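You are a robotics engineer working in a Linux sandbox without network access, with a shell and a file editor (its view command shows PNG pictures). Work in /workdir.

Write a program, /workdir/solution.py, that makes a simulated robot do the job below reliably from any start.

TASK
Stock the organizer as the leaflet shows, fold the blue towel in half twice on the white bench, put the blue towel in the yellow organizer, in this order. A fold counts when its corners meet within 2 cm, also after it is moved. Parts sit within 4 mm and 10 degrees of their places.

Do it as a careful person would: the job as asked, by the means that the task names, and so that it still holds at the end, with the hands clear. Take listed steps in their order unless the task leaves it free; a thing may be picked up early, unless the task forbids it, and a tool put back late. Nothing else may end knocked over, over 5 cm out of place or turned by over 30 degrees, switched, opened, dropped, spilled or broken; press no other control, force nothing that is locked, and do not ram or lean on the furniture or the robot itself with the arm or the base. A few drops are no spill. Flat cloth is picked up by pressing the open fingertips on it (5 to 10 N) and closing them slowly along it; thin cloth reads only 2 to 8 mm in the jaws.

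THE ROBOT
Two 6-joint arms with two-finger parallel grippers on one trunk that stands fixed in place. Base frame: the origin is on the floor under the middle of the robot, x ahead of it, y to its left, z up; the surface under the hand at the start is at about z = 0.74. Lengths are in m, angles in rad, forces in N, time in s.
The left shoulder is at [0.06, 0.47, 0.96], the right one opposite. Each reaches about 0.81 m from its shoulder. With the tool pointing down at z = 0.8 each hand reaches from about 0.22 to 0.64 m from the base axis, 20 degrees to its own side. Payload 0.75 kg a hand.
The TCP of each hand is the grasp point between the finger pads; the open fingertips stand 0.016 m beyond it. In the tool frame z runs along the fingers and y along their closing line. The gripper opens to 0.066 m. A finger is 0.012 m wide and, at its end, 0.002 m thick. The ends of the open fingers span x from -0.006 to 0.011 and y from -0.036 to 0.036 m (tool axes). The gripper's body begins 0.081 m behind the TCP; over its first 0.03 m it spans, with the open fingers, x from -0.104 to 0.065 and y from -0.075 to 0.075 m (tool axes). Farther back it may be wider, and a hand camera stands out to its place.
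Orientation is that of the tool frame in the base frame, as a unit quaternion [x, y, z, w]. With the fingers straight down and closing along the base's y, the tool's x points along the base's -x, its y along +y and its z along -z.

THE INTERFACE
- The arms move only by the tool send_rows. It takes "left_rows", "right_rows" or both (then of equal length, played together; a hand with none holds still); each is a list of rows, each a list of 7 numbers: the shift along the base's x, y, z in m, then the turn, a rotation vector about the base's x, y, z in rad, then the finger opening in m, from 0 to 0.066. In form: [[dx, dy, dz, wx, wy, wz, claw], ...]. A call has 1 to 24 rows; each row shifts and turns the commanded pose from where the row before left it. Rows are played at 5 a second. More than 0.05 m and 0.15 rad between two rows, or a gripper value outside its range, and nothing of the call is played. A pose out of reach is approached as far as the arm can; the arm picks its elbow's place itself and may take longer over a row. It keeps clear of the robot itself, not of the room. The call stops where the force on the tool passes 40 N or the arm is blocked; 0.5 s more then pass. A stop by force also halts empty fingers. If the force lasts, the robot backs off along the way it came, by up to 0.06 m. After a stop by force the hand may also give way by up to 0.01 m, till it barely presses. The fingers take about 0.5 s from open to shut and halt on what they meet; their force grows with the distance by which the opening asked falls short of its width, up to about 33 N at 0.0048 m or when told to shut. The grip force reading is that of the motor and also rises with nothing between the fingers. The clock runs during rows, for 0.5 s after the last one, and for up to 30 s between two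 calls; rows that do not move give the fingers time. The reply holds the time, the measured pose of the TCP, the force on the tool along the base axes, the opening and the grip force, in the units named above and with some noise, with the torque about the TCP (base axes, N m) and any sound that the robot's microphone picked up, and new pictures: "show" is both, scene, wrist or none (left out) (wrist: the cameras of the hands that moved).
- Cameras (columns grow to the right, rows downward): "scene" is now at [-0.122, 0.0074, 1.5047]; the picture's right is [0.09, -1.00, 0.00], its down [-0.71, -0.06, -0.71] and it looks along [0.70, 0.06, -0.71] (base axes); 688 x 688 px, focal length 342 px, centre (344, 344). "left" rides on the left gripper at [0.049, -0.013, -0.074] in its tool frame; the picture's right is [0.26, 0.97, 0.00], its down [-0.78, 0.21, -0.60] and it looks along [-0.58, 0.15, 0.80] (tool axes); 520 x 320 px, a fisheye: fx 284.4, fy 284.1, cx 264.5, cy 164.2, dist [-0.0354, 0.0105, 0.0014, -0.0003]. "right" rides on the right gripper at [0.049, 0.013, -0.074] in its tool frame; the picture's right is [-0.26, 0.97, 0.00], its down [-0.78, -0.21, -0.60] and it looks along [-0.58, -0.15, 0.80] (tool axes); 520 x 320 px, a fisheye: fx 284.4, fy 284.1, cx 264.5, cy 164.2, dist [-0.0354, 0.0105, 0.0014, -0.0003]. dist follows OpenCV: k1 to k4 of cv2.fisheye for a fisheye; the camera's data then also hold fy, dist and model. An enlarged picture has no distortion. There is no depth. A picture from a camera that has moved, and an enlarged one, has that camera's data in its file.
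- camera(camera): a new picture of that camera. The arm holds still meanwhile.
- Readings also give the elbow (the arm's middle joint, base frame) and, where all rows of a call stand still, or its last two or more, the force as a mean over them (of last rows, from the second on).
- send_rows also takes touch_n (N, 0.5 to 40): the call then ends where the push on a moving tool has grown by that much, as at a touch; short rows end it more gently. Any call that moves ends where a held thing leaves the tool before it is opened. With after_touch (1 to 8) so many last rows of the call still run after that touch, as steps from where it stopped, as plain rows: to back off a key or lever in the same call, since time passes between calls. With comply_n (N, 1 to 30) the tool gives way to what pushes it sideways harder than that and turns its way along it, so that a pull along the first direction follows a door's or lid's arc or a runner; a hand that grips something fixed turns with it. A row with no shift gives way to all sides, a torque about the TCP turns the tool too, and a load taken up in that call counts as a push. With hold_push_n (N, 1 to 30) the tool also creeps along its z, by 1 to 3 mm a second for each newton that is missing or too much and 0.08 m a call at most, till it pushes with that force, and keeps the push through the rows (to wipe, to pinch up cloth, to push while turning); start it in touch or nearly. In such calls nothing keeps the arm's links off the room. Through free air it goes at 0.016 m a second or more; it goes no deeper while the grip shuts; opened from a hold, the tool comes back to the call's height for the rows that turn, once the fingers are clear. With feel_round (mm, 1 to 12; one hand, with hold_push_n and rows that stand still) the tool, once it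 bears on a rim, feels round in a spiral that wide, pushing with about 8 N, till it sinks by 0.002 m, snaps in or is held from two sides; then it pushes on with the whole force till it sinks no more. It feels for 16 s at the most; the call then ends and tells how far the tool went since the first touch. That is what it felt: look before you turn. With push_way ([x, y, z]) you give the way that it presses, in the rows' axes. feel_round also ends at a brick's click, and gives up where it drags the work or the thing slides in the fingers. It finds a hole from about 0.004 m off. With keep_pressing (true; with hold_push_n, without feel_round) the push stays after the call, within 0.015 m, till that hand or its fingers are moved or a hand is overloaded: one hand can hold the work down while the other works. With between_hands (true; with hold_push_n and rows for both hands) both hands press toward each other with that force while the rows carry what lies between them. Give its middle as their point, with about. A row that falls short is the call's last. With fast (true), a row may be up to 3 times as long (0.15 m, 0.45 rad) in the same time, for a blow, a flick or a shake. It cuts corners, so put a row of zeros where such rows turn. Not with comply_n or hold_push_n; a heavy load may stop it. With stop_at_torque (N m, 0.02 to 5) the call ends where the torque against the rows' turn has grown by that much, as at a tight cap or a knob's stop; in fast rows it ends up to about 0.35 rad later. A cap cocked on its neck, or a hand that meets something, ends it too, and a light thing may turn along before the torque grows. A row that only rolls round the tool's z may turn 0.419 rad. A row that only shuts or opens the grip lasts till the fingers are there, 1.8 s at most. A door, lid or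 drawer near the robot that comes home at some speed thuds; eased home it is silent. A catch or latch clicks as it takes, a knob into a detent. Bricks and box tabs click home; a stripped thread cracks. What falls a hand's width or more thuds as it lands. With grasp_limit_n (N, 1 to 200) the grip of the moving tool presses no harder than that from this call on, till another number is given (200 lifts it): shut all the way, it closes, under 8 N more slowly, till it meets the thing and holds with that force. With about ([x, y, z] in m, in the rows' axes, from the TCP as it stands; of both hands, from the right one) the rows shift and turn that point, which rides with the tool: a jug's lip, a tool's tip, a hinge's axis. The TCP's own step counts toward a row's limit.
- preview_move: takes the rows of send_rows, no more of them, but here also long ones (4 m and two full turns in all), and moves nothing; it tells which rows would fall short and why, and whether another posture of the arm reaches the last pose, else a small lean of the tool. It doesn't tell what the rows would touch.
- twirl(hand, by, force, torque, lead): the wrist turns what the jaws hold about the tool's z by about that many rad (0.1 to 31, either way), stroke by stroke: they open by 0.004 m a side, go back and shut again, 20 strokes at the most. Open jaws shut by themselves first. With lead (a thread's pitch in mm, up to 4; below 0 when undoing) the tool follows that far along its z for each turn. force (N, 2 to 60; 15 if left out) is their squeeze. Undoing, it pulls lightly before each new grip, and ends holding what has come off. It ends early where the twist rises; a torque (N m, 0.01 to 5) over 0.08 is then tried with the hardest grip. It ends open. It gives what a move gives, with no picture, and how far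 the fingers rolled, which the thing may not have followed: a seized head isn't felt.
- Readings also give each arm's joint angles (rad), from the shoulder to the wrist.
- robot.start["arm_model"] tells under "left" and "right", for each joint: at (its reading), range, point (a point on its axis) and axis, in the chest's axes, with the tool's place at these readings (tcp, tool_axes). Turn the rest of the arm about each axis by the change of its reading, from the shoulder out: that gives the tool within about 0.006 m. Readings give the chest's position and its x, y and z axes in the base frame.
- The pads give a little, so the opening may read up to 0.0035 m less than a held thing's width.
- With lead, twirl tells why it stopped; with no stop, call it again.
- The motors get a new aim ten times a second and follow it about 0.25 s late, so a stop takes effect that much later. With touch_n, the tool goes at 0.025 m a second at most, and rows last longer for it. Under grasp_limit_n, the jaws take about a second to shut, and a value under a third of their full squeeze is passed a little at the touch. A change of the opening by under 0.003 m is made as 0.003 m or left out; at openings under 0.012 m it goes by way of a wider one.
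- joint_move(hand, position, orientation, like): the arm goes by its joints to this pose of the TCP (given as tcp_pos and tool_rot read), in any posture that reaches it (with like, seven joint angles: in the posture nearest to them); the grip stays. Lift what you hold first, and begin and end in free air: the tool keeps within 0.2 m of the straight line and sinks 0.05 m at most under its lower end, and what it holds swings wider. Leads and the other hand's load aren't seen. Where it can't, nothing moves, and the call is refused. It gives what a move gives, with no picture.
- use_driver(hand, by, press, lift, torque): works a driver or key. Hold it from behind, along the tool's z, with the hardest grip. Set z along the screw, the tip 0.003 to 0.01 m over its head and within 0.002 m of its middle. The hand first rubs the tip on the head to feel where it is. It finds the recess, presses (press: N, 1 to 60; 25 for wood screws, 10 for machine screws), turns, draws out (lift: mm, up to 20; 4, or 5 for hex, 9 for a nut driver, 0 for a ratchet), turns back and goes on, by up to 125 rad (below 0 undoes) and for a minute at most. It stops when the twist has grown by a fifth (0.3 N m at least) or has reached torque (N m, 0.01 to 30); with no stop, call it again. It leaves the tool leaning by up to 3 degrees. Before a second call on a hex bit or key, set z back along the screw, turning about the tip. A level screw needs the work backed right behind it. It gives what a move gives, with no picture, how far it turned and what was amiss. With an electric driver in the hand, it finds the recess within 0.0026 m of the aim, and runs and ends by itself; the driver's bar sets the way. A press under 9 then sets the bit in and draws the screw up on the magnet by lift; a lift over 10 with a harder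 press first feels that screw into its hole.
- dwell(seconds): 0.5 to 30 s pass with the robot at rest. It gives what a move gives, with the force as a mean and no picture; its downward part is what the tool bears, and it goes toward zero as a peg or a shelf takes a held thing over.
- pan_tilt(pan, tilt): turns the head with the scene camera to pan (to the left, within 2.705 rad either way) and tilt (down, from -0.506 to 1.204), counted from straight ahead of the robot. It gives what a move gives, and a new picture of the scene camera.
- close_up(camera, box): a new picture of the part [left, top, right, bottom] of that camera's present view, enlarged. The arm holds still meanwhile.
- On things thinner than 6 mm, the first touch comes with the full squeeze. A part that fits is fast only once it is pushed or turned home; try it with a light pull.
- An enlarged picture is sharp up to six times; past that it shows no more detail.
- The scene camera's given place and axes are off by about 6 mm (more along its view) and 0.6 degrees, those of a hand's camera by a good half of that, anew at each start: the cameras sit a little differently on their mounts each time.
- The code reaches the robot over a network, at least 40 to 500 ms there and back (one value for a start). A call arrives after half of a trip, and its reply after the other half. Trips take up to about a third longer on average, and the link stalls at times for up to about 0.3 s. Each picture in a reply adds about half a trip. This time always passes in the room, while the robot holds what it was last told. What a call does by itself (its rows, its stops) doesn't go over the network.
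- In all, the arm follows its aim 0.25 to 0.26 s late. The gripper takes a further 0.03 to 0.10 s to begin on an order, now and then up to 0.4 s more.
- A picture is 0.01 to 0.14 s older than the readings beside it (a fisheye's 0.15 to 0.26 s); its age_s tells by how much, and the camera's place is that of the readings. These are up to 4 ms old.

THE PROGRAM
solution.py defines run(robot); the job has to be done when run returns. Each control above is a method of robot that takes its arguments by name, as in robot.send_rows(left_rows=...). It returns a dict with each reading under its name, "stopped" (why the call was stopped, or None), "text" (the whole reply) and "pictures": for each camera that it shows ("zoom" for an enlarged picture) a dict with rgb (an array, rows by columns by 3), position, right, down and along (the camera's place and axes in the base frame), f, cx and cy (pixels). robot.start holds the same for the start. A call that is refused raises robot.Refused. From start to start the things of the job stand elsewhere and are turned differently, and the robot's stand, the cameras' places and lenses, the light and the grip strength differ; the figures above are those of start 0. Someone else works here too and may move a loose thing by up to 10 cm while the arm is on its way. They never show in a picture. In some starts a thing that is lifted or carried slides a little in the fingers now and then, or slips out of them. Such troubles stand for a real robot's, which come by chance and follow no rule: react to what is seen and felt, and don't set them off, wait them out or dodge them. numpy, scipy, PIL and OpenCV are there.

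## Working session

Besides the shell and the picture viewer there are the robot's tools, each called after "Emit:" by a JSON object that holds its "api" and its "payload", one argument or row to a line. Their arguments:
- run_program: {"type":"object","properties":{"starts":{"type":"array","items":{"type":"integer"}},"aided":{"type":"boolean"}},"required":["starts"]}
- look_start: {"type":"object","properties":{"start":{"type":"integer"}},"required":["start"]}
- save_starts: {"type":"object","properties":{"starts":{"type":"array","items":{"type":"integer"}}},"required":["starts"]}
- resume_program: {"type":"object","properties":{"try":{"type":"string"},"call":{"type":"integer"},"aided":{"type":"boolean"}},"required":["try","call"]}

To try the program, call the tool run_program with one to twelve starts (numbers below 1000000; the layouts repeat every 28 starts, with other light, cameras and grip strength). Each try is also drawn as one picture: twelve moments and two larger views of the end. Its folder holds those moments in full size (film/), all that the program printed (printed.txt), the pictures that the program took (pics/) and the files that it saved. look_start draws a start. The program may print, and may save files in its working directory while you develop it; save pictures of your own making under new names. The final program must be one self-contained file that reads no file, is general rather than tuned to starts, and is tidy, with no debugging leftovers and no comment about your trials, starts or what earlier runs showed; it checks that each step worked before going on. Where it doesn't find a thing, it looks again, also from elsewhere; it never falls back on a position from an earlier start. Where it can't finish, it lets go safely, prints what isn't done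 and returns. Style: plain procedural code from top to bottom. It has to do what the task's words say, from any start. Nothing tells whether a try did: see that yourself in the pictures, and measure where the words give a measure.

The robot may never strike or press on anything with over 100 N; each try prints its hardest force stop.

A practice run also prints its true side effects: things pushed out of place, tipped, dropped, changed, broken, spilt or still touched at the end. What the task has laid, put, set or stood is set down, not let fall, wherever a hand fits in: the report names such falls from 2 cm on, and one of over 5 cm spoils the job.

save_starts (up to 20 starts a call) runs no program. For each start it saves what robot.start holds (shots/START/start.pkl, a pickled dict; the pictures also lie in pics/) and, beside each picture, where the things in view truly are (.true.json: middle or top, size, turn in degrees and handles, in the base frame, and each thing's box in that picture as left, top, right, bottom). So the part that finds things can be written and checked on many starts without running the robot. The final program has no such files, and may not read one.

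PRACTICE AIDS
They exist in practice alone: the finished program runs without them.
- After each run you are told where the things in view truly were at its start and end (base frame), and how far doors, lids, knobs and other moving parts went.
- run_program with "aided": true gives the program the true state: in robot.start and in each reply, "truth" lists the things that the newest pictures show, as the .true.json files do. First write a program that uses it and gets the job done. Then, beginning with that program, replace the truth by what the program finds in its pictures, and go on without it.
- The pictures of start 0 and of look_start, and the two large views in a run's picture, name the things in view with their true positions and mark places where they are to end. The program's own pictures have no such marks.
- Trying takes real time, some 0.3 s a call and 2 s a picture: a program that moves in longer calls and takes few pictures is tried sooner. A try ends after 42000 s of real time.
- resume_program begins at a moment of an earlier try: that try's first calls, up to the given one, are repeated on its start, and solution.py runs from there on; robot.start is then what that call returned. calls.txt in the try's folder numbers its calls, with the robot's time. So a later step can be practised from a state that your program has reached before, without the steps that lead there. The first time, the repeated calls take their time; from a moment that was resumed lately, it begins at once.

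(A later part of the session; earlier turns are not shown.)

```bash
cd /workdir; cat dev/p2_see.py; cat dev/x_resume.py | head -60; cat dev/e60.py
```

```text
# ---------------------------------------------------------------- the things on the bench

FLOOR, BLOCK, WALL = 0.744, 0.764, 0.77      # heights of the organizer
HALF_ORGANIZER = np.array([0.165, 0.128])    # its x runs from the labels to the tray
THREAD = 0.0129                              # the length of a nipple's threaded ends
KINDS = {'brass': {'radius': 0.0106, 'bore': 0.0077, 'row': -0.130, 'hole': 0.01165},
         'black': {'radius': 0.0132, 'bore': 0.0103, 'row': -0.077, 'hole': 0.0143}}

# As the leaflet has it: brass in the front row, then black in the back row, each from 1.5 in at the left to 4 in.
NIPPLES = [dict(KINDS[kind], kind=kind, name=f'{1.5 + size / 2:g} in {kind} nipple', length=0.0254 * (1.5 + size / 2),
                place=np.array([KINDS[kind]['row'], 0.1 - 0.04 * size]), state='lost', middle=None, axis=UP,
                failed=[], not_at=[], moves=0)
           for kind in KINDS for size in range(6)]
HOLES = np.array([nipple['place'] for nipple in NIPPLES])
ORGANIZER, LEAFLET, TOP, WHITE = {}, {}, {}, {}


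def on_organizer(local, z, pose=None):
    """Points given in the organizer's axes, for one pose (x, y, yaw) of it or many."""
    x, y, yaw = np.moveaxis(np.asarray(ORGANIZER['pose'] if pose is None else pose), -1, 0).reshape(
        (3,) + np.shape(pose)[:-1] + (1,) * (np.ndim(local) - 1))
    a, b = np.moveaxis(np.asarray(local), -1, 0)
    return np.stack(np.broadcast_arrays(x + a * np.cos(yaw) - b * np.sin(yaw), y + a * np.sin(yaw) + b * np.cos(yaw), z), -1)


def in_organizer(points):
    return (points[..., :2] - ORGANIZER['pose'][:2]) @ rot_z(ORGANIZER['pose'][2])[:2, :2]


def organizer_gap(points):
    outside = np.abs(in_organizer(points)) - HALF_ORGANIZER
    return norm(np.maximum(outside, 0)) + np.minimum(outside.max(-1), 0)


def organizer_corners(poses=None):
    return on_organizer(HALF_ORGANIZER * [[1, 1], [-1, -1], [1, -1], [-1, 1]], BENCH, poses)[..., :2]


def at_leaflet(points):
    """How far points lie behind the leaflet's lower edge, and how far to the side of its middle."""
    behind, aside = np.moveaxis((points[..., :2] - LEAFLET['pose'][:2]) @ rot_z(LEAFLET['pose'][2])[:2, :2], -1, 0)
    return behind, np.abs(aside)


def leaflet_gap(points):
    behind, aside = at_leaflet(points)
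    return np.maximum(-behind, aside - 0.21)


def ground(points):
    """The height of what a thing would rest on at these points."""
    return np.where(organizer_gap(points) > 0, BENCH, np.where(in_organizer(points)[..., 0] < -0.055, BLOCK, FLOOR))


def seat_of(nipple):
    return on_organizer(nipple['place'], FLOOR + nipple['length'] / 2)


# ---------------------------------------------------------------- reading pictures

def ramp(values, zero, one):
    return np.clip((values - zero) / (one - zero), 0, 1)


def white_of(cameras):
    colours = np.vstack([camera['rgb'][::4, ::4].reshape(-1, 3) for camera in cameras]) + 1.0
    colours = colours[np.ptp(colours, axis=1) < 0.3 * colours.max(1)]
    return np.median(colours[colours.mean(1) > 0.5 * np.percentile(colours.mean(1), 90)], 0).astype(np.float32)


def read_view(camera, source, hidden=None):
    """Adds the picture's colours relative to the bench's, and how pale, yellow, dark and grey each pixel is."""
    colour = cv2.GaussianBlur(camera['rgb'].astype(np.float32), (0, 0), 0.8) / WHITE[source]
    light = colour.mean(2)
    warmth = (colour[..., 0] - colour[..., 2]) / (colour[..., 0] + colour[..., 2] + 0.1)
    yellow = ramp(warmth, 0.14, 0.3)
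    dark = ramp(light, 0.38 - 0.03 * yellow, 0.28 - 0.06 * yellow)
    pale = ramp(light, 0.55, 0.68) * (1 - yellow) * ramp(warmth, -0.15, -0.08)
    classes = np.dstack([pale, yellow * (1 - dark), dark, np.maximum(1 - pale - dark - yellow * (1 - dark), 0)])
    seen = np.ones_like(light) if hidden is None else 1 - hidden.astype(np.float32)
    return dict(camera, colour=np.dstack([colour, seen]), classes=classes * seen[..., None])


# Cross sections of a finger: z, its least and most x, and its least and most y counted from the pad.
FINGER = np.array([(0.016, -0.004, 0.008, 0.0, 0.003), (-0.034, -0.024, 0.022, 0.006, 0.02), (-0.081, -0.026, 0.026, 0.008, 0.028)])


def finger_points(opening, side):
    return np.array([(x, side * (opening / 2 + y), z) for z in np.linspace(0.016, -0.081, 17)
                     for x0, x1, y0, y1 in [[np.interp(-z, -FINGER[:, 0], FINGER[:, k]) for k in range(1, 5)]]
                     for x in np.linspace(x0, x1, 4) for y in (y0, y1)])


def finger_hulls(opening):
    return [points[points[:, 2] > -0.05] for points in (finger_points(opening, side) for side in (-1, 1))]


def hand_look(robot, hand):
    return read_view(hand_view(robot, hand), hand, covered(ARM[hand]['camera'], finger_hulls(ARM[hand]['width']), 2))


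def blanked(view, clouds):
    seen = 1 - covered(view, clouds)[..., None]
    return dict(view, colour=view['colour'] * seen, classes=view['classes'] * seen)


def bench_only(view):
    """The view with the leaflet and what lies beyond the bench faded out, and the organizer's bright faces counting as pale."""
    places = on_level(view['pos'], rays(view, np.stack(np.meshgrid(*map(np.arange, view['rgb'].shape[1::-1])), -1)))
    behind, aside = at_leaflet(places)
    beyond = (bench_margin(places) < -0.003) | ((behind > 0) & (aside < 0.215 + 0.6 * behind))
    bright = view['classes'][..., 1] * ramp(view['colour'][..., 0], 0.8, 0.95) * (organizer_gap(places) < 0.03)
    classes = view['classes'] + bright[..., None] * np.float32([1, -1, 0, 0])
    return dict(view, classes=np.where(beyond[..., None], view['colour'][..., 3:] * np.float32([0.2, 0, 0, 0]), classes))


def scene_look(robot, middle, half):
    return read_view(scene_zoom(robot, at(middle, BENCH + 0.02), half), 'scene')


def climb(score, start, steps, rounds=4):
    """Goes uphill on a function that scores many parameter rows at once, with ever shorter steps."""
    moves = np.array(np.meshgrid(*[[0, -1, 1]] * len(start))).reshape(len(start), -1).T
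    best, steps = np.array(start, float), np.array(steps, float)
    for _ in range(rounds):
        for _ in range(8):
            scores = score(best + moves * steps)
            best = best + moves[np.argmax(scores)] * steps
            if np.argmax(scores) == 0:
                break
        steps = steps / 2
    return best, scores.max()


def edge_strength(view, points, outward):
    """The change in colour across contours, and whether both of their sides are in sight."""
    inside, outside = (sample(view, points + way * outward, view['colour']) for way in (-1, 1))
    return (outside - inside)[..., :3], np.minimum(inside[..., 3], outside[..., 3]) > 0.99


# ---------------------------------------------------------------- finding the bench, the organizer and the leaflet

def find_bench(views):
    """Finds the near, left and right edges of the bench's top, each as a point and the way inward from it."""
    grid = level_grid((0.55, 0.1), 0.9, 0.004)[115:-170]
    pale = np.max([sample(view, grid, view['classes'])[..., 0] for view in views], axis=0) > 0.5
    _, labels, stats, _ = cv2.connectedComponentsWithStats(cv2.morphologyEx(pale.astype(np.uint8), cv2.MORPH_OPEN, np.ones((5, 5))))
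    points = grid[np.isin(labels, 1 + np.flatnonzero(stats[1:, 4] > 2000)), :2]
    yaw = min(np.radians(np.arange(-10, 10.1, 0.25)),
              key=lambda yaw: np.mean(points @ heading(yaw)) - np.percentile(points @ heading(yaw), 0.3))
    TOP['inward'] = np.array([heading(yaw), heading(yaw + np.pi / 2), heading(yaw - np.pi / 2)])
    TOP['edges'] = np.percentile(points @ TOP['inward'].T, 0.1, axis=0)


def bench_margin(points):
    return (points[..., :2] @ TOP['inward'].T - TOP['edges']).min(-1)


def organizer_pattern(local):
    holes = np.min([norm(local - nipple['place']) - nipple['hole'] for nipple in NIPPLES], axis=0)
    outside = (np.abs(local) - HALF_ORGANIZER).max(-1)
    return np.select([holes < 0, outside < 0, outside < 0.024], [-3.0, 1.0, -1.5], 0.0).astype(np.float32)


def organizer_likeness(view, points):
    classes, colour = sample(view, points, view['classes']), sample(view, points, view['colour'])
    return classes[..., 1] * (2 * ramp(colour[..., 0], 0.75, 0.95) - 1) - classes[..., 0]


def fit_holes(view, pose, turn):
    """Lays the holes' rims on their edges in a picture. Returns the organizer's pose and the rims' contrast."""
    ways = heading(np.linspace(0, 2 * np.pi, 24, endpoint=False)).T
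    rims = np.vstack([nipple['place'] + nipple['hole'] * ways for nipple in NIPPLES])
    outward = on_organizer(0.0008 * np.tile(ways, (len(NIPPLES), 1)), 0, (0, 0, pose[2]))

    def poses(rows):
        yaw = pose[2] + rows[:, 2]
        return np.column_stack([pose[:2] + rows[:, :2] + 0.1 * (heading(yaw).T - heading(pose[2])), yaw])

    def score(rows):
        change, seen = edge_strength(view, on_organizer(rims, BLOCK, poses(rows)), outward)
        return (np.clip(change[..., 0], -0.2, 0.7) * seen).sum(1) / max(seen[0].sum(), 24)

    best, contrast = max((climb(score, [x, y, 0], [0.0015, 0.0015, turn], 5) for x in (-0.002, 0.002) for y in (-0.002, 0.002)),
                         key=lambda fit: fit[1])
    return poses(best[None])[0], contrast


def fit_block(views, nipple):
    """Measures the holes' rims from close by. Returns the mouth of the nipple's hole and the organizer's pose, or None."""
    pose, contrast = fit_holes(views[0], ORGANIZER['pose'], 0)
    if contrast < 0.05 or norm(pose - ORGANIZER['pose']) > 0.015:
        return None
    ways = heading(np.linspace(0, 2 * np.pi, 32, endpoint=False)).T
    mouth, empty = on_organizer(nipple['place'], BLOCK, pose), [other for other in NIPPLES if other['state'] != 'seated']
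    rims = on_organizer(np.vstack([other['place'] + other['hole'] * ways for other in empty] * len(views)), BLOCK, pose) - mouth
    outward = on_organizer(np.tile(ways, (len(empty) * len(views), 1)), 0, (0, 0, pose[2]))
    eyes = np.repeat([view['pos'] for view in views], len(rims) // len(views), axis=0)
    usual, across = np.array([0.003, 0.003, 0.002, 0.008, 0.008, 0.01]), np.arange(-0.003, 0.00301, 0.0001)

    def placed(x):
        return mouth + x[:3] + rims @ rot(x[3:]).T

    x = np.zeros(6)
    for _ in range(3):
        strips = np.split(placed(x)[:, None] + across[:, None] * outward[:, None], len(views))
        colour = np.vstack([sample(view, strip, view['colour']) for view, strip in zip(views, strips)])
        rise = colour[:, 8:, 0] - colour[:, :-8, 0]
        clear = (colour[..., 3].min(1) > 0.99) & (rise.max(1) > 0.05)
        if clear.sum() < (40 if len(views) == 1 else 20):
            return None
        weights = np.maximum(rise - 0.6 * rise.max(1, keepdims=True), 1e-9)
        edges = placed(x) + (weights @ across[4:-4] / weights.sum(1))[:, None] * outward
        normals = unit(np.cross(np.cross(UP, outward), edges - eyes))
        fit = least_squares(lambda x: np.r_[((placed(x) - edges) * normals).sum(1)[clear] / 0.0002, x / usual], x,
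                            loss='soft_l1', x_scale=usual)
        x = fit.x
    if np.median(np.abs(fit.fun)) > 1.5:
        return None
    yaw = pose[2] + x[5]
    return mouth + x[:3], np.r_[on_organizer(-nipple['place'], 0, np.r_[mouth[:2] + x[:2], yaw])[:2], yaw]


def find_organizer(view):
    grid = level_grid((0.5, -0.08), 0.56, 0.004, BLOCK)[25:-25]
    likeness, best = organizer_likeness(view, grid), (0, None)
    patch = level_grid((0.002, 0.002), 0.236, 0.004)[..., :2]
    for yaw in np.radians(np.arange(-180, 180, 3)):
        pattern = organizer_pattern(patch @ rot_z(yaw)[:2, :2])
        _, score, _, (column, row) = cv2.minMaxLoc(cv2.matchTemplate(likeness, pattern, cv2.TM_CCORR))
        if score / np.abs(pattern).sum() > best[0]:
            best = score / np.abs(pattern).sum(), np.r_[grid[row, column, :2] - patch[0, 0], yaw]
    if best[0] < 0.3:
        return None
    pose, contrast = fit_holes(view, best[1], 0.012)
    return pose if contrast > 0.15 else best[1]


def find_leaflet(views):
    """Finds the shadow under the leaflet's lower edge."""
    best = (0,)
    for yaw in np.radians(np.arange(-24, 24.1, 0.5)):
        grid = (level_grid((0, 0), 0.45, 0.002)[110:-110] - BENCH * UP) @ rot_z(yaw).T + [0.72, -0.08, BENCH]
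        light = np.max([sample(view, grid, view['colour'])[..., 2] for view in views], axis=0)
        step = np.clip(light[2:] - light[:-2], -0.15, 0.15) * (light[2:] > 0.6) * (light[:-2] > 0.3)
        along = cv2.blur(step, (210, 1), borderType=cv2.BORDER_CONSTANT)
        _, score, _, (column, row) = cv2.minMaxLoc(along - 0.25 * np.maximum(grid[1:-1, :, 0] - 0.7, 0))
        best = max(best, (score, *grid[row, column, :2], yaw))
    if best[0] > 0.05:
        LEAFLET['pose'] = np.array(best[1:])
    return best[0] > 0.05


# ---------------------------------------------------------------- finding nipples

def nipple_outline(nipple, middle, axis, margin=0.0):
    frame = nipple_axes(middle + [0.3, 0.5, 0.7], middle, axis)[0]
    rings = [ring(way * nipple['length'] / 2, nipple['radius'] + margin, range(0, 360, 20)) for way in (-1, 0, 1)]
    return middle + np.vstack(rings) @ frame


def without(view, nipples):
    """The view with these nipples blanked out."""
    return blanked(view, [nipple_outline(nipple, nipple['middle'], nipple['axis'], 0.0012)
                          for nipple in nipples if nipple['state'] != 'lost'])


def nipple_axes(eye, middles, axes):
    """Each nipple's axis toward the end that faces the eye, the way across it to the eye, and the way to its side."""
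    toward = unit(eye - middles)
    facing = (toward * axes).sum(-1, keepdims=True)
    axes = axes * np.where(facing < 0, -1, 1)
    front = unit(toward - np.abs(facing) * axes)
    return np.stack([axes, front, np.cross(axes, front)], -2), np.abs(facing)


def ring(along, radius, degrees):
    return [(along, radius * np.cos(angle), radius * np.sin(angle)) for angle in np.radians(degrees)]


def nipple_pattern(nipple):
    """Points on and round a nipple, how each counts when pale, yellow, dark or grey, and if it is on the end face."""
    half, radius, brass = nipple['length'] / 2, nipple['radius'], nipple['kind'] == 'brass'
    body = (-1, 1, -0.6, -0.6) if brass else (-1, -1, 1, -0.2)
    thread = body if brass else (-0.4, -1, -0.4, 1)
    round_it = (0.7, -0.5, 0, 0.5) if brass else (0.7, 0, -0.5, 0.2)
    parts = [(ring(half, 0.7 * nipple['bore'], range(0, 360, 45)) + ring(half, 0, [0, 0]), (-1, -0.6, 1, -0.6), 1),
             (ring(half, (radius + nipple['bore']) / 2, range(0, 360, 45)), (0, 1, -0.5, 0) if brass else (-1, -1, 1, 0.3), 1),
             (ring(half, radius + 0.002, range(90, 271, 30)), round_it, 1),
             (ring(-half - 0.001, radius + 0.002, range(-60, 61, 20)), round_it, 0)]
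    for along in (0.003 - half, 0.011 - half, half - 0.011, half - 0.004):
        parts.append((ring(along, radius, (-45, 0, 45)), thread, 0))
    for along in np.linspace(0.017 - half, half - 0.017, 4):
        parts.append((ring(along, radius, (-50, 0, 50)), body, 0))
    for along in np.linspace(0.003 - half, half - 0.003, 6):
        parts.append((ring(along, radius + 0.002, (-90, 90)), round_it, 0))
    return [np.array([part[k] if k else point for part in parts for point in part[0]]) for k in range(3)]


def nipple_scores(views, nipple, middles, axes):
    """How well the nipple fits the pictures in each of these poses, from -1 to about 0.8."""
    local, worth, on_end = nipple_pattern(nipple)
    parts, total, weight = np.column_stack([worth[:, 0] <= 0, worth[:, 0] > 0]).astype(float), 0, 0
    for view in views:
        frames, facing = nipple_axes(view['pos'], middles, axes)
        classes = sample(view, middles[:, None] + local @ frames, view['classes'])
        shown = np.where(on_end, ramp(facing, 0.1, 0.5), ramp(facing, 1, 0.85))
        total = total + (shown * (classes * worth).sum(2)) @ parts
        weight = weight + (shown * classes.sum(2)) @ parts
    return total / np.maximum(weight, [25, 12]) @ [0.7, 0.3]


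def nipple_edges(view, nipple, middles, axes):
    """How sharply a nipple's rims, the ends of its threads and its sides show in a picture, for each of these poses."""
    half, radius, front = nipple['length'] / 2, nipple['radius'], range(-60, 61, 10)
    arcs = np.array(ring(half, radius - 0.0004, range(0, 360, 15)) + ring(half, nipple['bore'], range(0, 360, 15))
                    + ring(half - THREAD, radius, front) + ring(THREAD - half, radius, front) + ring(-half, radius - 0.0004, front))
    sides = np.vstack([ring(along, radius, (-80, 80)) for along in np.linspace(0.002 - half, half - 0.004, 14)])
    frames = nipple_axes(view['pos'], middles, axes)[0]
    points = middles[:, None] + np.vstack([arcs, sides]) @ frames
    tangents = np.vstack([np.cross([1, 0, 0], arcs), 0 * sides + [1, 0, 0]]) @ frames
    change, seen = edge_strength(view, points, 0.0005 * unit(np.cross(tangents, points - view['pos'])))
    return (np.sqrt(np.minimum(norm(change), 0.6)) * seen).sum(1) / np.maximum(seen.sum(1), 30)


def resting(nipple, rows):
    """The middles and axes for rows of x, y (standing, also in a hole) or x, y, heading (lying)."""
    if rows.shape[1] == 3:
        return np.column_stack([rows[:, :2], ground(rows) + nipple['radius']]), np.column_stack([heading(rows[:, 2]).T, 0 * rows[:, 2]])
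    feet = np.where(norm(in_organizer(rows)[:, None] - HOLES).min(1) < 0.007, FLOOR, ground(rows))
    return np.column_stack([rows, feet + nipple['length'] / 2]), np.tile(UP, (len(rows), 1))


def row_of(nipple):
    return nipple['middle'][:2] if nipple['axis'][2] > 0.7 else np.r_[nipple['middle'][:2], bearing(nipple['axis'])]


def rest_at(nipple, row):
    middles, axes = resting(nipple, row[None])
    nipple.update(state='loose', middle=middles[0], axis=axes[0])


def fit_resting(views, nipple, row, step=0.002):
    return climb(lambda rows: nipple_scores(views, nipple, *resting(nipple, rows)), row, [step, step, 0.08][:len(row)], 3)


def likelihood(views, nipple, rows):
    """The score of resting places, less what speaks against them."""
    missed = sum(norm(rows[:, :2] - place) < 0.025 for place in nipple['not_at'])
    return nipple_scores(views, nipple, *resting(nipple, rows)) - 0.12 * missed


def sharpness(views, nipple, row):
    """How sharply the nipple's edges show near a resting place, in the view that shows them best."""
    return max(climb(lambda rows: nipple_edges(view, nipple, *resting(nipple, rows)), row, [0.001, 0.001, 0.03][:len(row)], 2)[1]
               for view in views)


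def best_place(views, nipple, lying):
    """Where on the bench or in the tray the nipple fits the pictures best: a row for resting, and its score."""
    grid = level_grid((0.55, -0.15), 0.54, 0.004)[45:-45]
    grid[..., 2] = ground(grid)
    body = np.array((-1, 1, -0.3, -0.3) if nipple['kind'] == 'brass' else (-1, -1, 0.7, 0.7), np.float32)
    bore = np.array((-1, -0.3, 1, -0.3), np.float32)
    probes = [(nipple['radius'], body)] if lying else [(nipple['length'], bore), (0.6 * nipple['length'], body), (0.01, body)]
    votes = sum(sample(view, grid + height * UP, view['classes']) @ worth for view in views for height, worth in probes)
    votes = cv2.GaussianBlur(votes, (0, 0), 1) - cv2.blur(votes, (11, 11))
    peaks = (votes == cv2.dilate(votes, np.ones((3, 3)))) & (bench_margin(grid) > 0)
    peaks &= np.minimum(*(norm(grid - shoulder) for shoulder in SHOULDER.values())) < 0.8
    places = np.vstack([grid[peaks][np.argsort(-votes[peaks])[:70]], on_organizer(HOLES, 0)])[:, None, :2]
    if lying:
        places = places @ np.eye(2, 3) + [(*share * nipple['length'] * heading(angle), angle)
                                          for share in np.arange(-0.45, 0.46, 0.15) for angle in np.arange(0, np.pi, 0.2)]
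    else:
        places = places + level_grid((0.002, 0.002), 0.004, 0.004)[..., :2].reshape(-1, 2)
    rough = likelihood(views, nipple, np.vstack(places)).reshape(places.shape[:2])
    best = (places[0, 0], 0)
    for k in np.argsort(-rough.max(1))[:30]:
        if rough[k].max() > best[1] - 0.12:
            row = fit_resting(views, nipple, places[k, np.argmax(rough[k])])[0]
            score = likelihood(views, nipple, row[None])[0]
            if score > max(best[1], 0.33):
                best = max(best, (row, score + min(sharpness(views, nipple, row) - 0.6, 0)), key=lambda fit: fit[1])
    return best


def find_nipples(views, postures):
    """Looks for the lost nipples, taking the best fit first and blanking it out for the others."""
    views, fits = [without(view, NIPPLES) for view in views], {}
    while True:
        lost = [nipple for nipple in NIPPLES if nipple['state'] == 'lost']
        for nipple in lost:
            row, score = fits.get(nipple['name'], (None, 1))
            if row is None or likelihood(views, nipple, row[None])[0] < max(score - 0.05, 0.55):
                fits[nipple['name']] = max((best_place(views, nipple, posture == 'lying') for posture in postures),
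                                           key=lambda fit: fit[1])
        nipple = max(lost, key=lambda nipple: fits[nipple['name']][1], default=None)
        if nipple is None or fits[nipple['name']][1] < 0.33:
            return
        rest_at(nipple, fits[nipple['name']][0])
        views = [without(view, [nipple]) for view in views]


def fit_closely(view, nipple):
    """Fits a resting nipple in a hand's picture. Returns its row and a score, which is over 1 if it is really there."""
    def score(rows):
        poses = resting(nipple, rows)
        return nipple_scores([view], nipple, *poses) + 2 * nipple_edges(view, nipple, *poses)

    row = fit_resting([view], nipple, row_of(nipple))[0]
    return climb(score, row, [0.001, 0.001, 0.03][:len(row)], 4)

def resumed(robot, dumpfile):
    note(robot.start); note(robot.dwell(seconds=0.5))
    A,S,V=pickle.load(open('/workdir/cache/cal%d.pkl'%start_no(),'rb')); SCENE.update(S)
    for h in ARM: ARM[h]['error']=A[h]['error']; ARM[h]['fingers']=A[h]['fingers']; ARM[h]['grip']=min(ARM[h]['width'],OPEN)
    SCENE['picture']=note(robot.camera(camera='scene'))['pictures']['scene']
    D=pickle.load(open('/workdir/runs/'+dumpfile,'rb')); TOP.update(D['top']); ORGANIZER.update(D['org']); LEAFLET.update(D['leaf'])
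    WHITE.update(scene=white_of(SCENE['bench']), left=white_of(V['left']), right=white_of(V['right']))
    OFFS.append((D['tc'][0]-np.array(D['truth']['own_corners'])[0])[:2]); TOWEL['middle']=D['tc'].mean(0)[:2]
    for n in NIPPLES: n.update(state='seated', middle=seat_of(n), axis=UP)
    TOP['towel'] = False; TOP['heights'] = widened(height_map(), 0.012)
def peek(robot, tag, hands=(), half=0.2, at_=None):
    p = np.mean([tcp(h)[0] for h in hands], 0) - [0, 0, 0.03] if at_ is None else at_
    dump(scene_zoom(robot, p, half), tag + '_s')
    for h in hands: dump(hand_view(robot, h), tag + '_' + h[0])
    log('  ', tag, mm(tc()) if 'blue towel' in TRUTH else '', [ARM[h]['width'] for h in hands], true_gaps())
def tell(robot, corner, tag, hands):
    def rel(p): return str(mm((p[:2] - corner[:2]) @ rot_z(corner[2])[:2, :2]) + mm(p[2] - BENCH)).replace(' ', '')
    dump(scene_zoom(robot, on_organizer((-0.06, -0.07), CLOTH + 0.02, corner), 0.17), tag + '_s')
    for h in hands: dump(hand_view(robot, h), tag + '_' + h[0])
    log('      ' + tag, *[rel(tips(h)) for h in ARM if 'tip' in ARM[h]], '|', *[rel(p) for p in (tc() if 'blue towel' in TRUTH else [])])
def spread4():
    if 'blue towel' not in TRUTH: return ''
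    T = tc(); return 'MAX %d' % (1e3 * norm(T[:, None] - T).max())
def from_above(robot, outline, tag, hand='left'):
    middle = at(box_of(outline)[0], CLOTH); yaw = bearing(middle - SHOULDER[hand]); axes = tool(yaw, -0.3)
    mount = ARM[hand]['camera']; position = middle + [0, 0, 0.27] - 0.08 * at(heading(yaw), 0) - axes @ mount['pos']
    while not reaches(hand, position, axes) and position[0] > 0.2:
        position = position - 0.01 * at(heading(yaw), 0); axes = rot(-0.035 * at(heading(yaw + np.pi / 2), 0)) @ axes
    move(robot, hand, position, axes, 0.048, grip=OPEN); dump(hand_view(robot, hand), tag + '_above')
def look_away(robot): robot.pan_tilt(pan=0.0, tilt=-0.5)
def corner_dumps(robot, tag):
    if 'blue towel' not in TRUTH: return
    T = tc(); done = []
    for p in T[np.argsort(T[:, 2])]:
        if any(norm(p - q) < 0.1 for q in done): continue
        done.append(p); dump(scene_zoom(robot, at(p[:2] + 0.02 * unit(TOWEL['middle'] - p[:2]), CLOTH), 0.065), tag)
def pair_gap():
    T = tc(); D = norm(T[:, None] - T) + np.eye(4); return D.min(1).max()
def inspect(robot, point, inward, tag, hands, side=False):
    for hand in hands:
        mount = ARM[hand]['camera']; P = at(point + 0.012 * heading(inward), CLOTH + 0.004); out = bearing(P - SHOULDER[hand]); opts = []
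        for yaw in out + np.arange(-2.2, 2.21, 0.2):
            for lean in np.arange(-0.3, 0.71, 0.1):
                axes = tool(yaw, lean); pos = P - axes @ (mount['pos'] + 0.155 * rays(mount, np.array([264., 85])))
                if reaches(hand, pos, axes, 0.57) and pos[2] > BENCH + 0.06: opts.append((0.3 * abs(wrap(yaw - inward)) + abs(lean + 0.1), pos, axes))
        if not opts: continue
        _, pos, axes = min(opts, key=lambda o: o[0])
        move_through(robot, hand, [(at(pos, 0.9), axes), (pos, axes)], 0.048, grip=OPEN); dump(hand_view(robot, hand), tag + '_top')
        for k, (yaw, lean) in enumerate(((inward + 0.5, 0.85), (inward, 0.5)) if side else ()):
            axes = tool(yaw, lean); pos = at(point - 0.03 * heading(yaw), BENCH + 0.04)
            if reaches(hand, pos, axes): move(robot, hand, pos, axes, 0.048); dump(hand_view(robot, hand), tag + '_low%d' % k)
            else: log('   no low view', k)
        return

_seat = seat; DROPPED = []; DROPS = {1: {4: 'here'}, 10: {9: 'here'}, 20: {2: (0.03, -0.05, 0.55)}, 25: {8: 'here'}}; SPAN = 640
def seat(robot, hand, nipple, held, axes):
    k = [n is nipple for n in NIPPLES].index(True); where = DROPS.get(start_no(), {}).get(k)
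    if where and k not in DROPPED:
        DROPPED.append(k); p, A = tcp(hand); foot = point_of(hand, foot_of(nipple, held))
        if where != 'here': foot = on_organizer(where[:2], 0); foot[2] = ground(foot); A = axes
        A2 = A @ rot_y(0.55 if where == 'here' else where[2])
        travel(robot, hand, (foot + 0.016 * UP - A2 @ foot_of(nipple, held), A2), height_map(), nipple_outline(nipple, *held)); log('DROP')
        hold_still(robot, hand, [OPEN] * 4); return let_go_of(robot, hand, nipple, 'lost')
    return _seat(robot, hand, nipple, held, axes)
def run(robot):
    views = begin(robot); LIMIT[0] = TRUTH['time'] + SPAN
    try: stock_organizer(robot, views)
    except GiveUp as e: log('GIVEUP', e)
    log_truth(); keep('final', 'right', scene_look(robot, (0.5, -0.1), 0.35), NIPPLES[0])
    pickle.dump((ARM, SCENE, NIPPLES, ORGANIZER, LEAFLET, TOP, WHITE), open('state.pkl', 'wb'))
```

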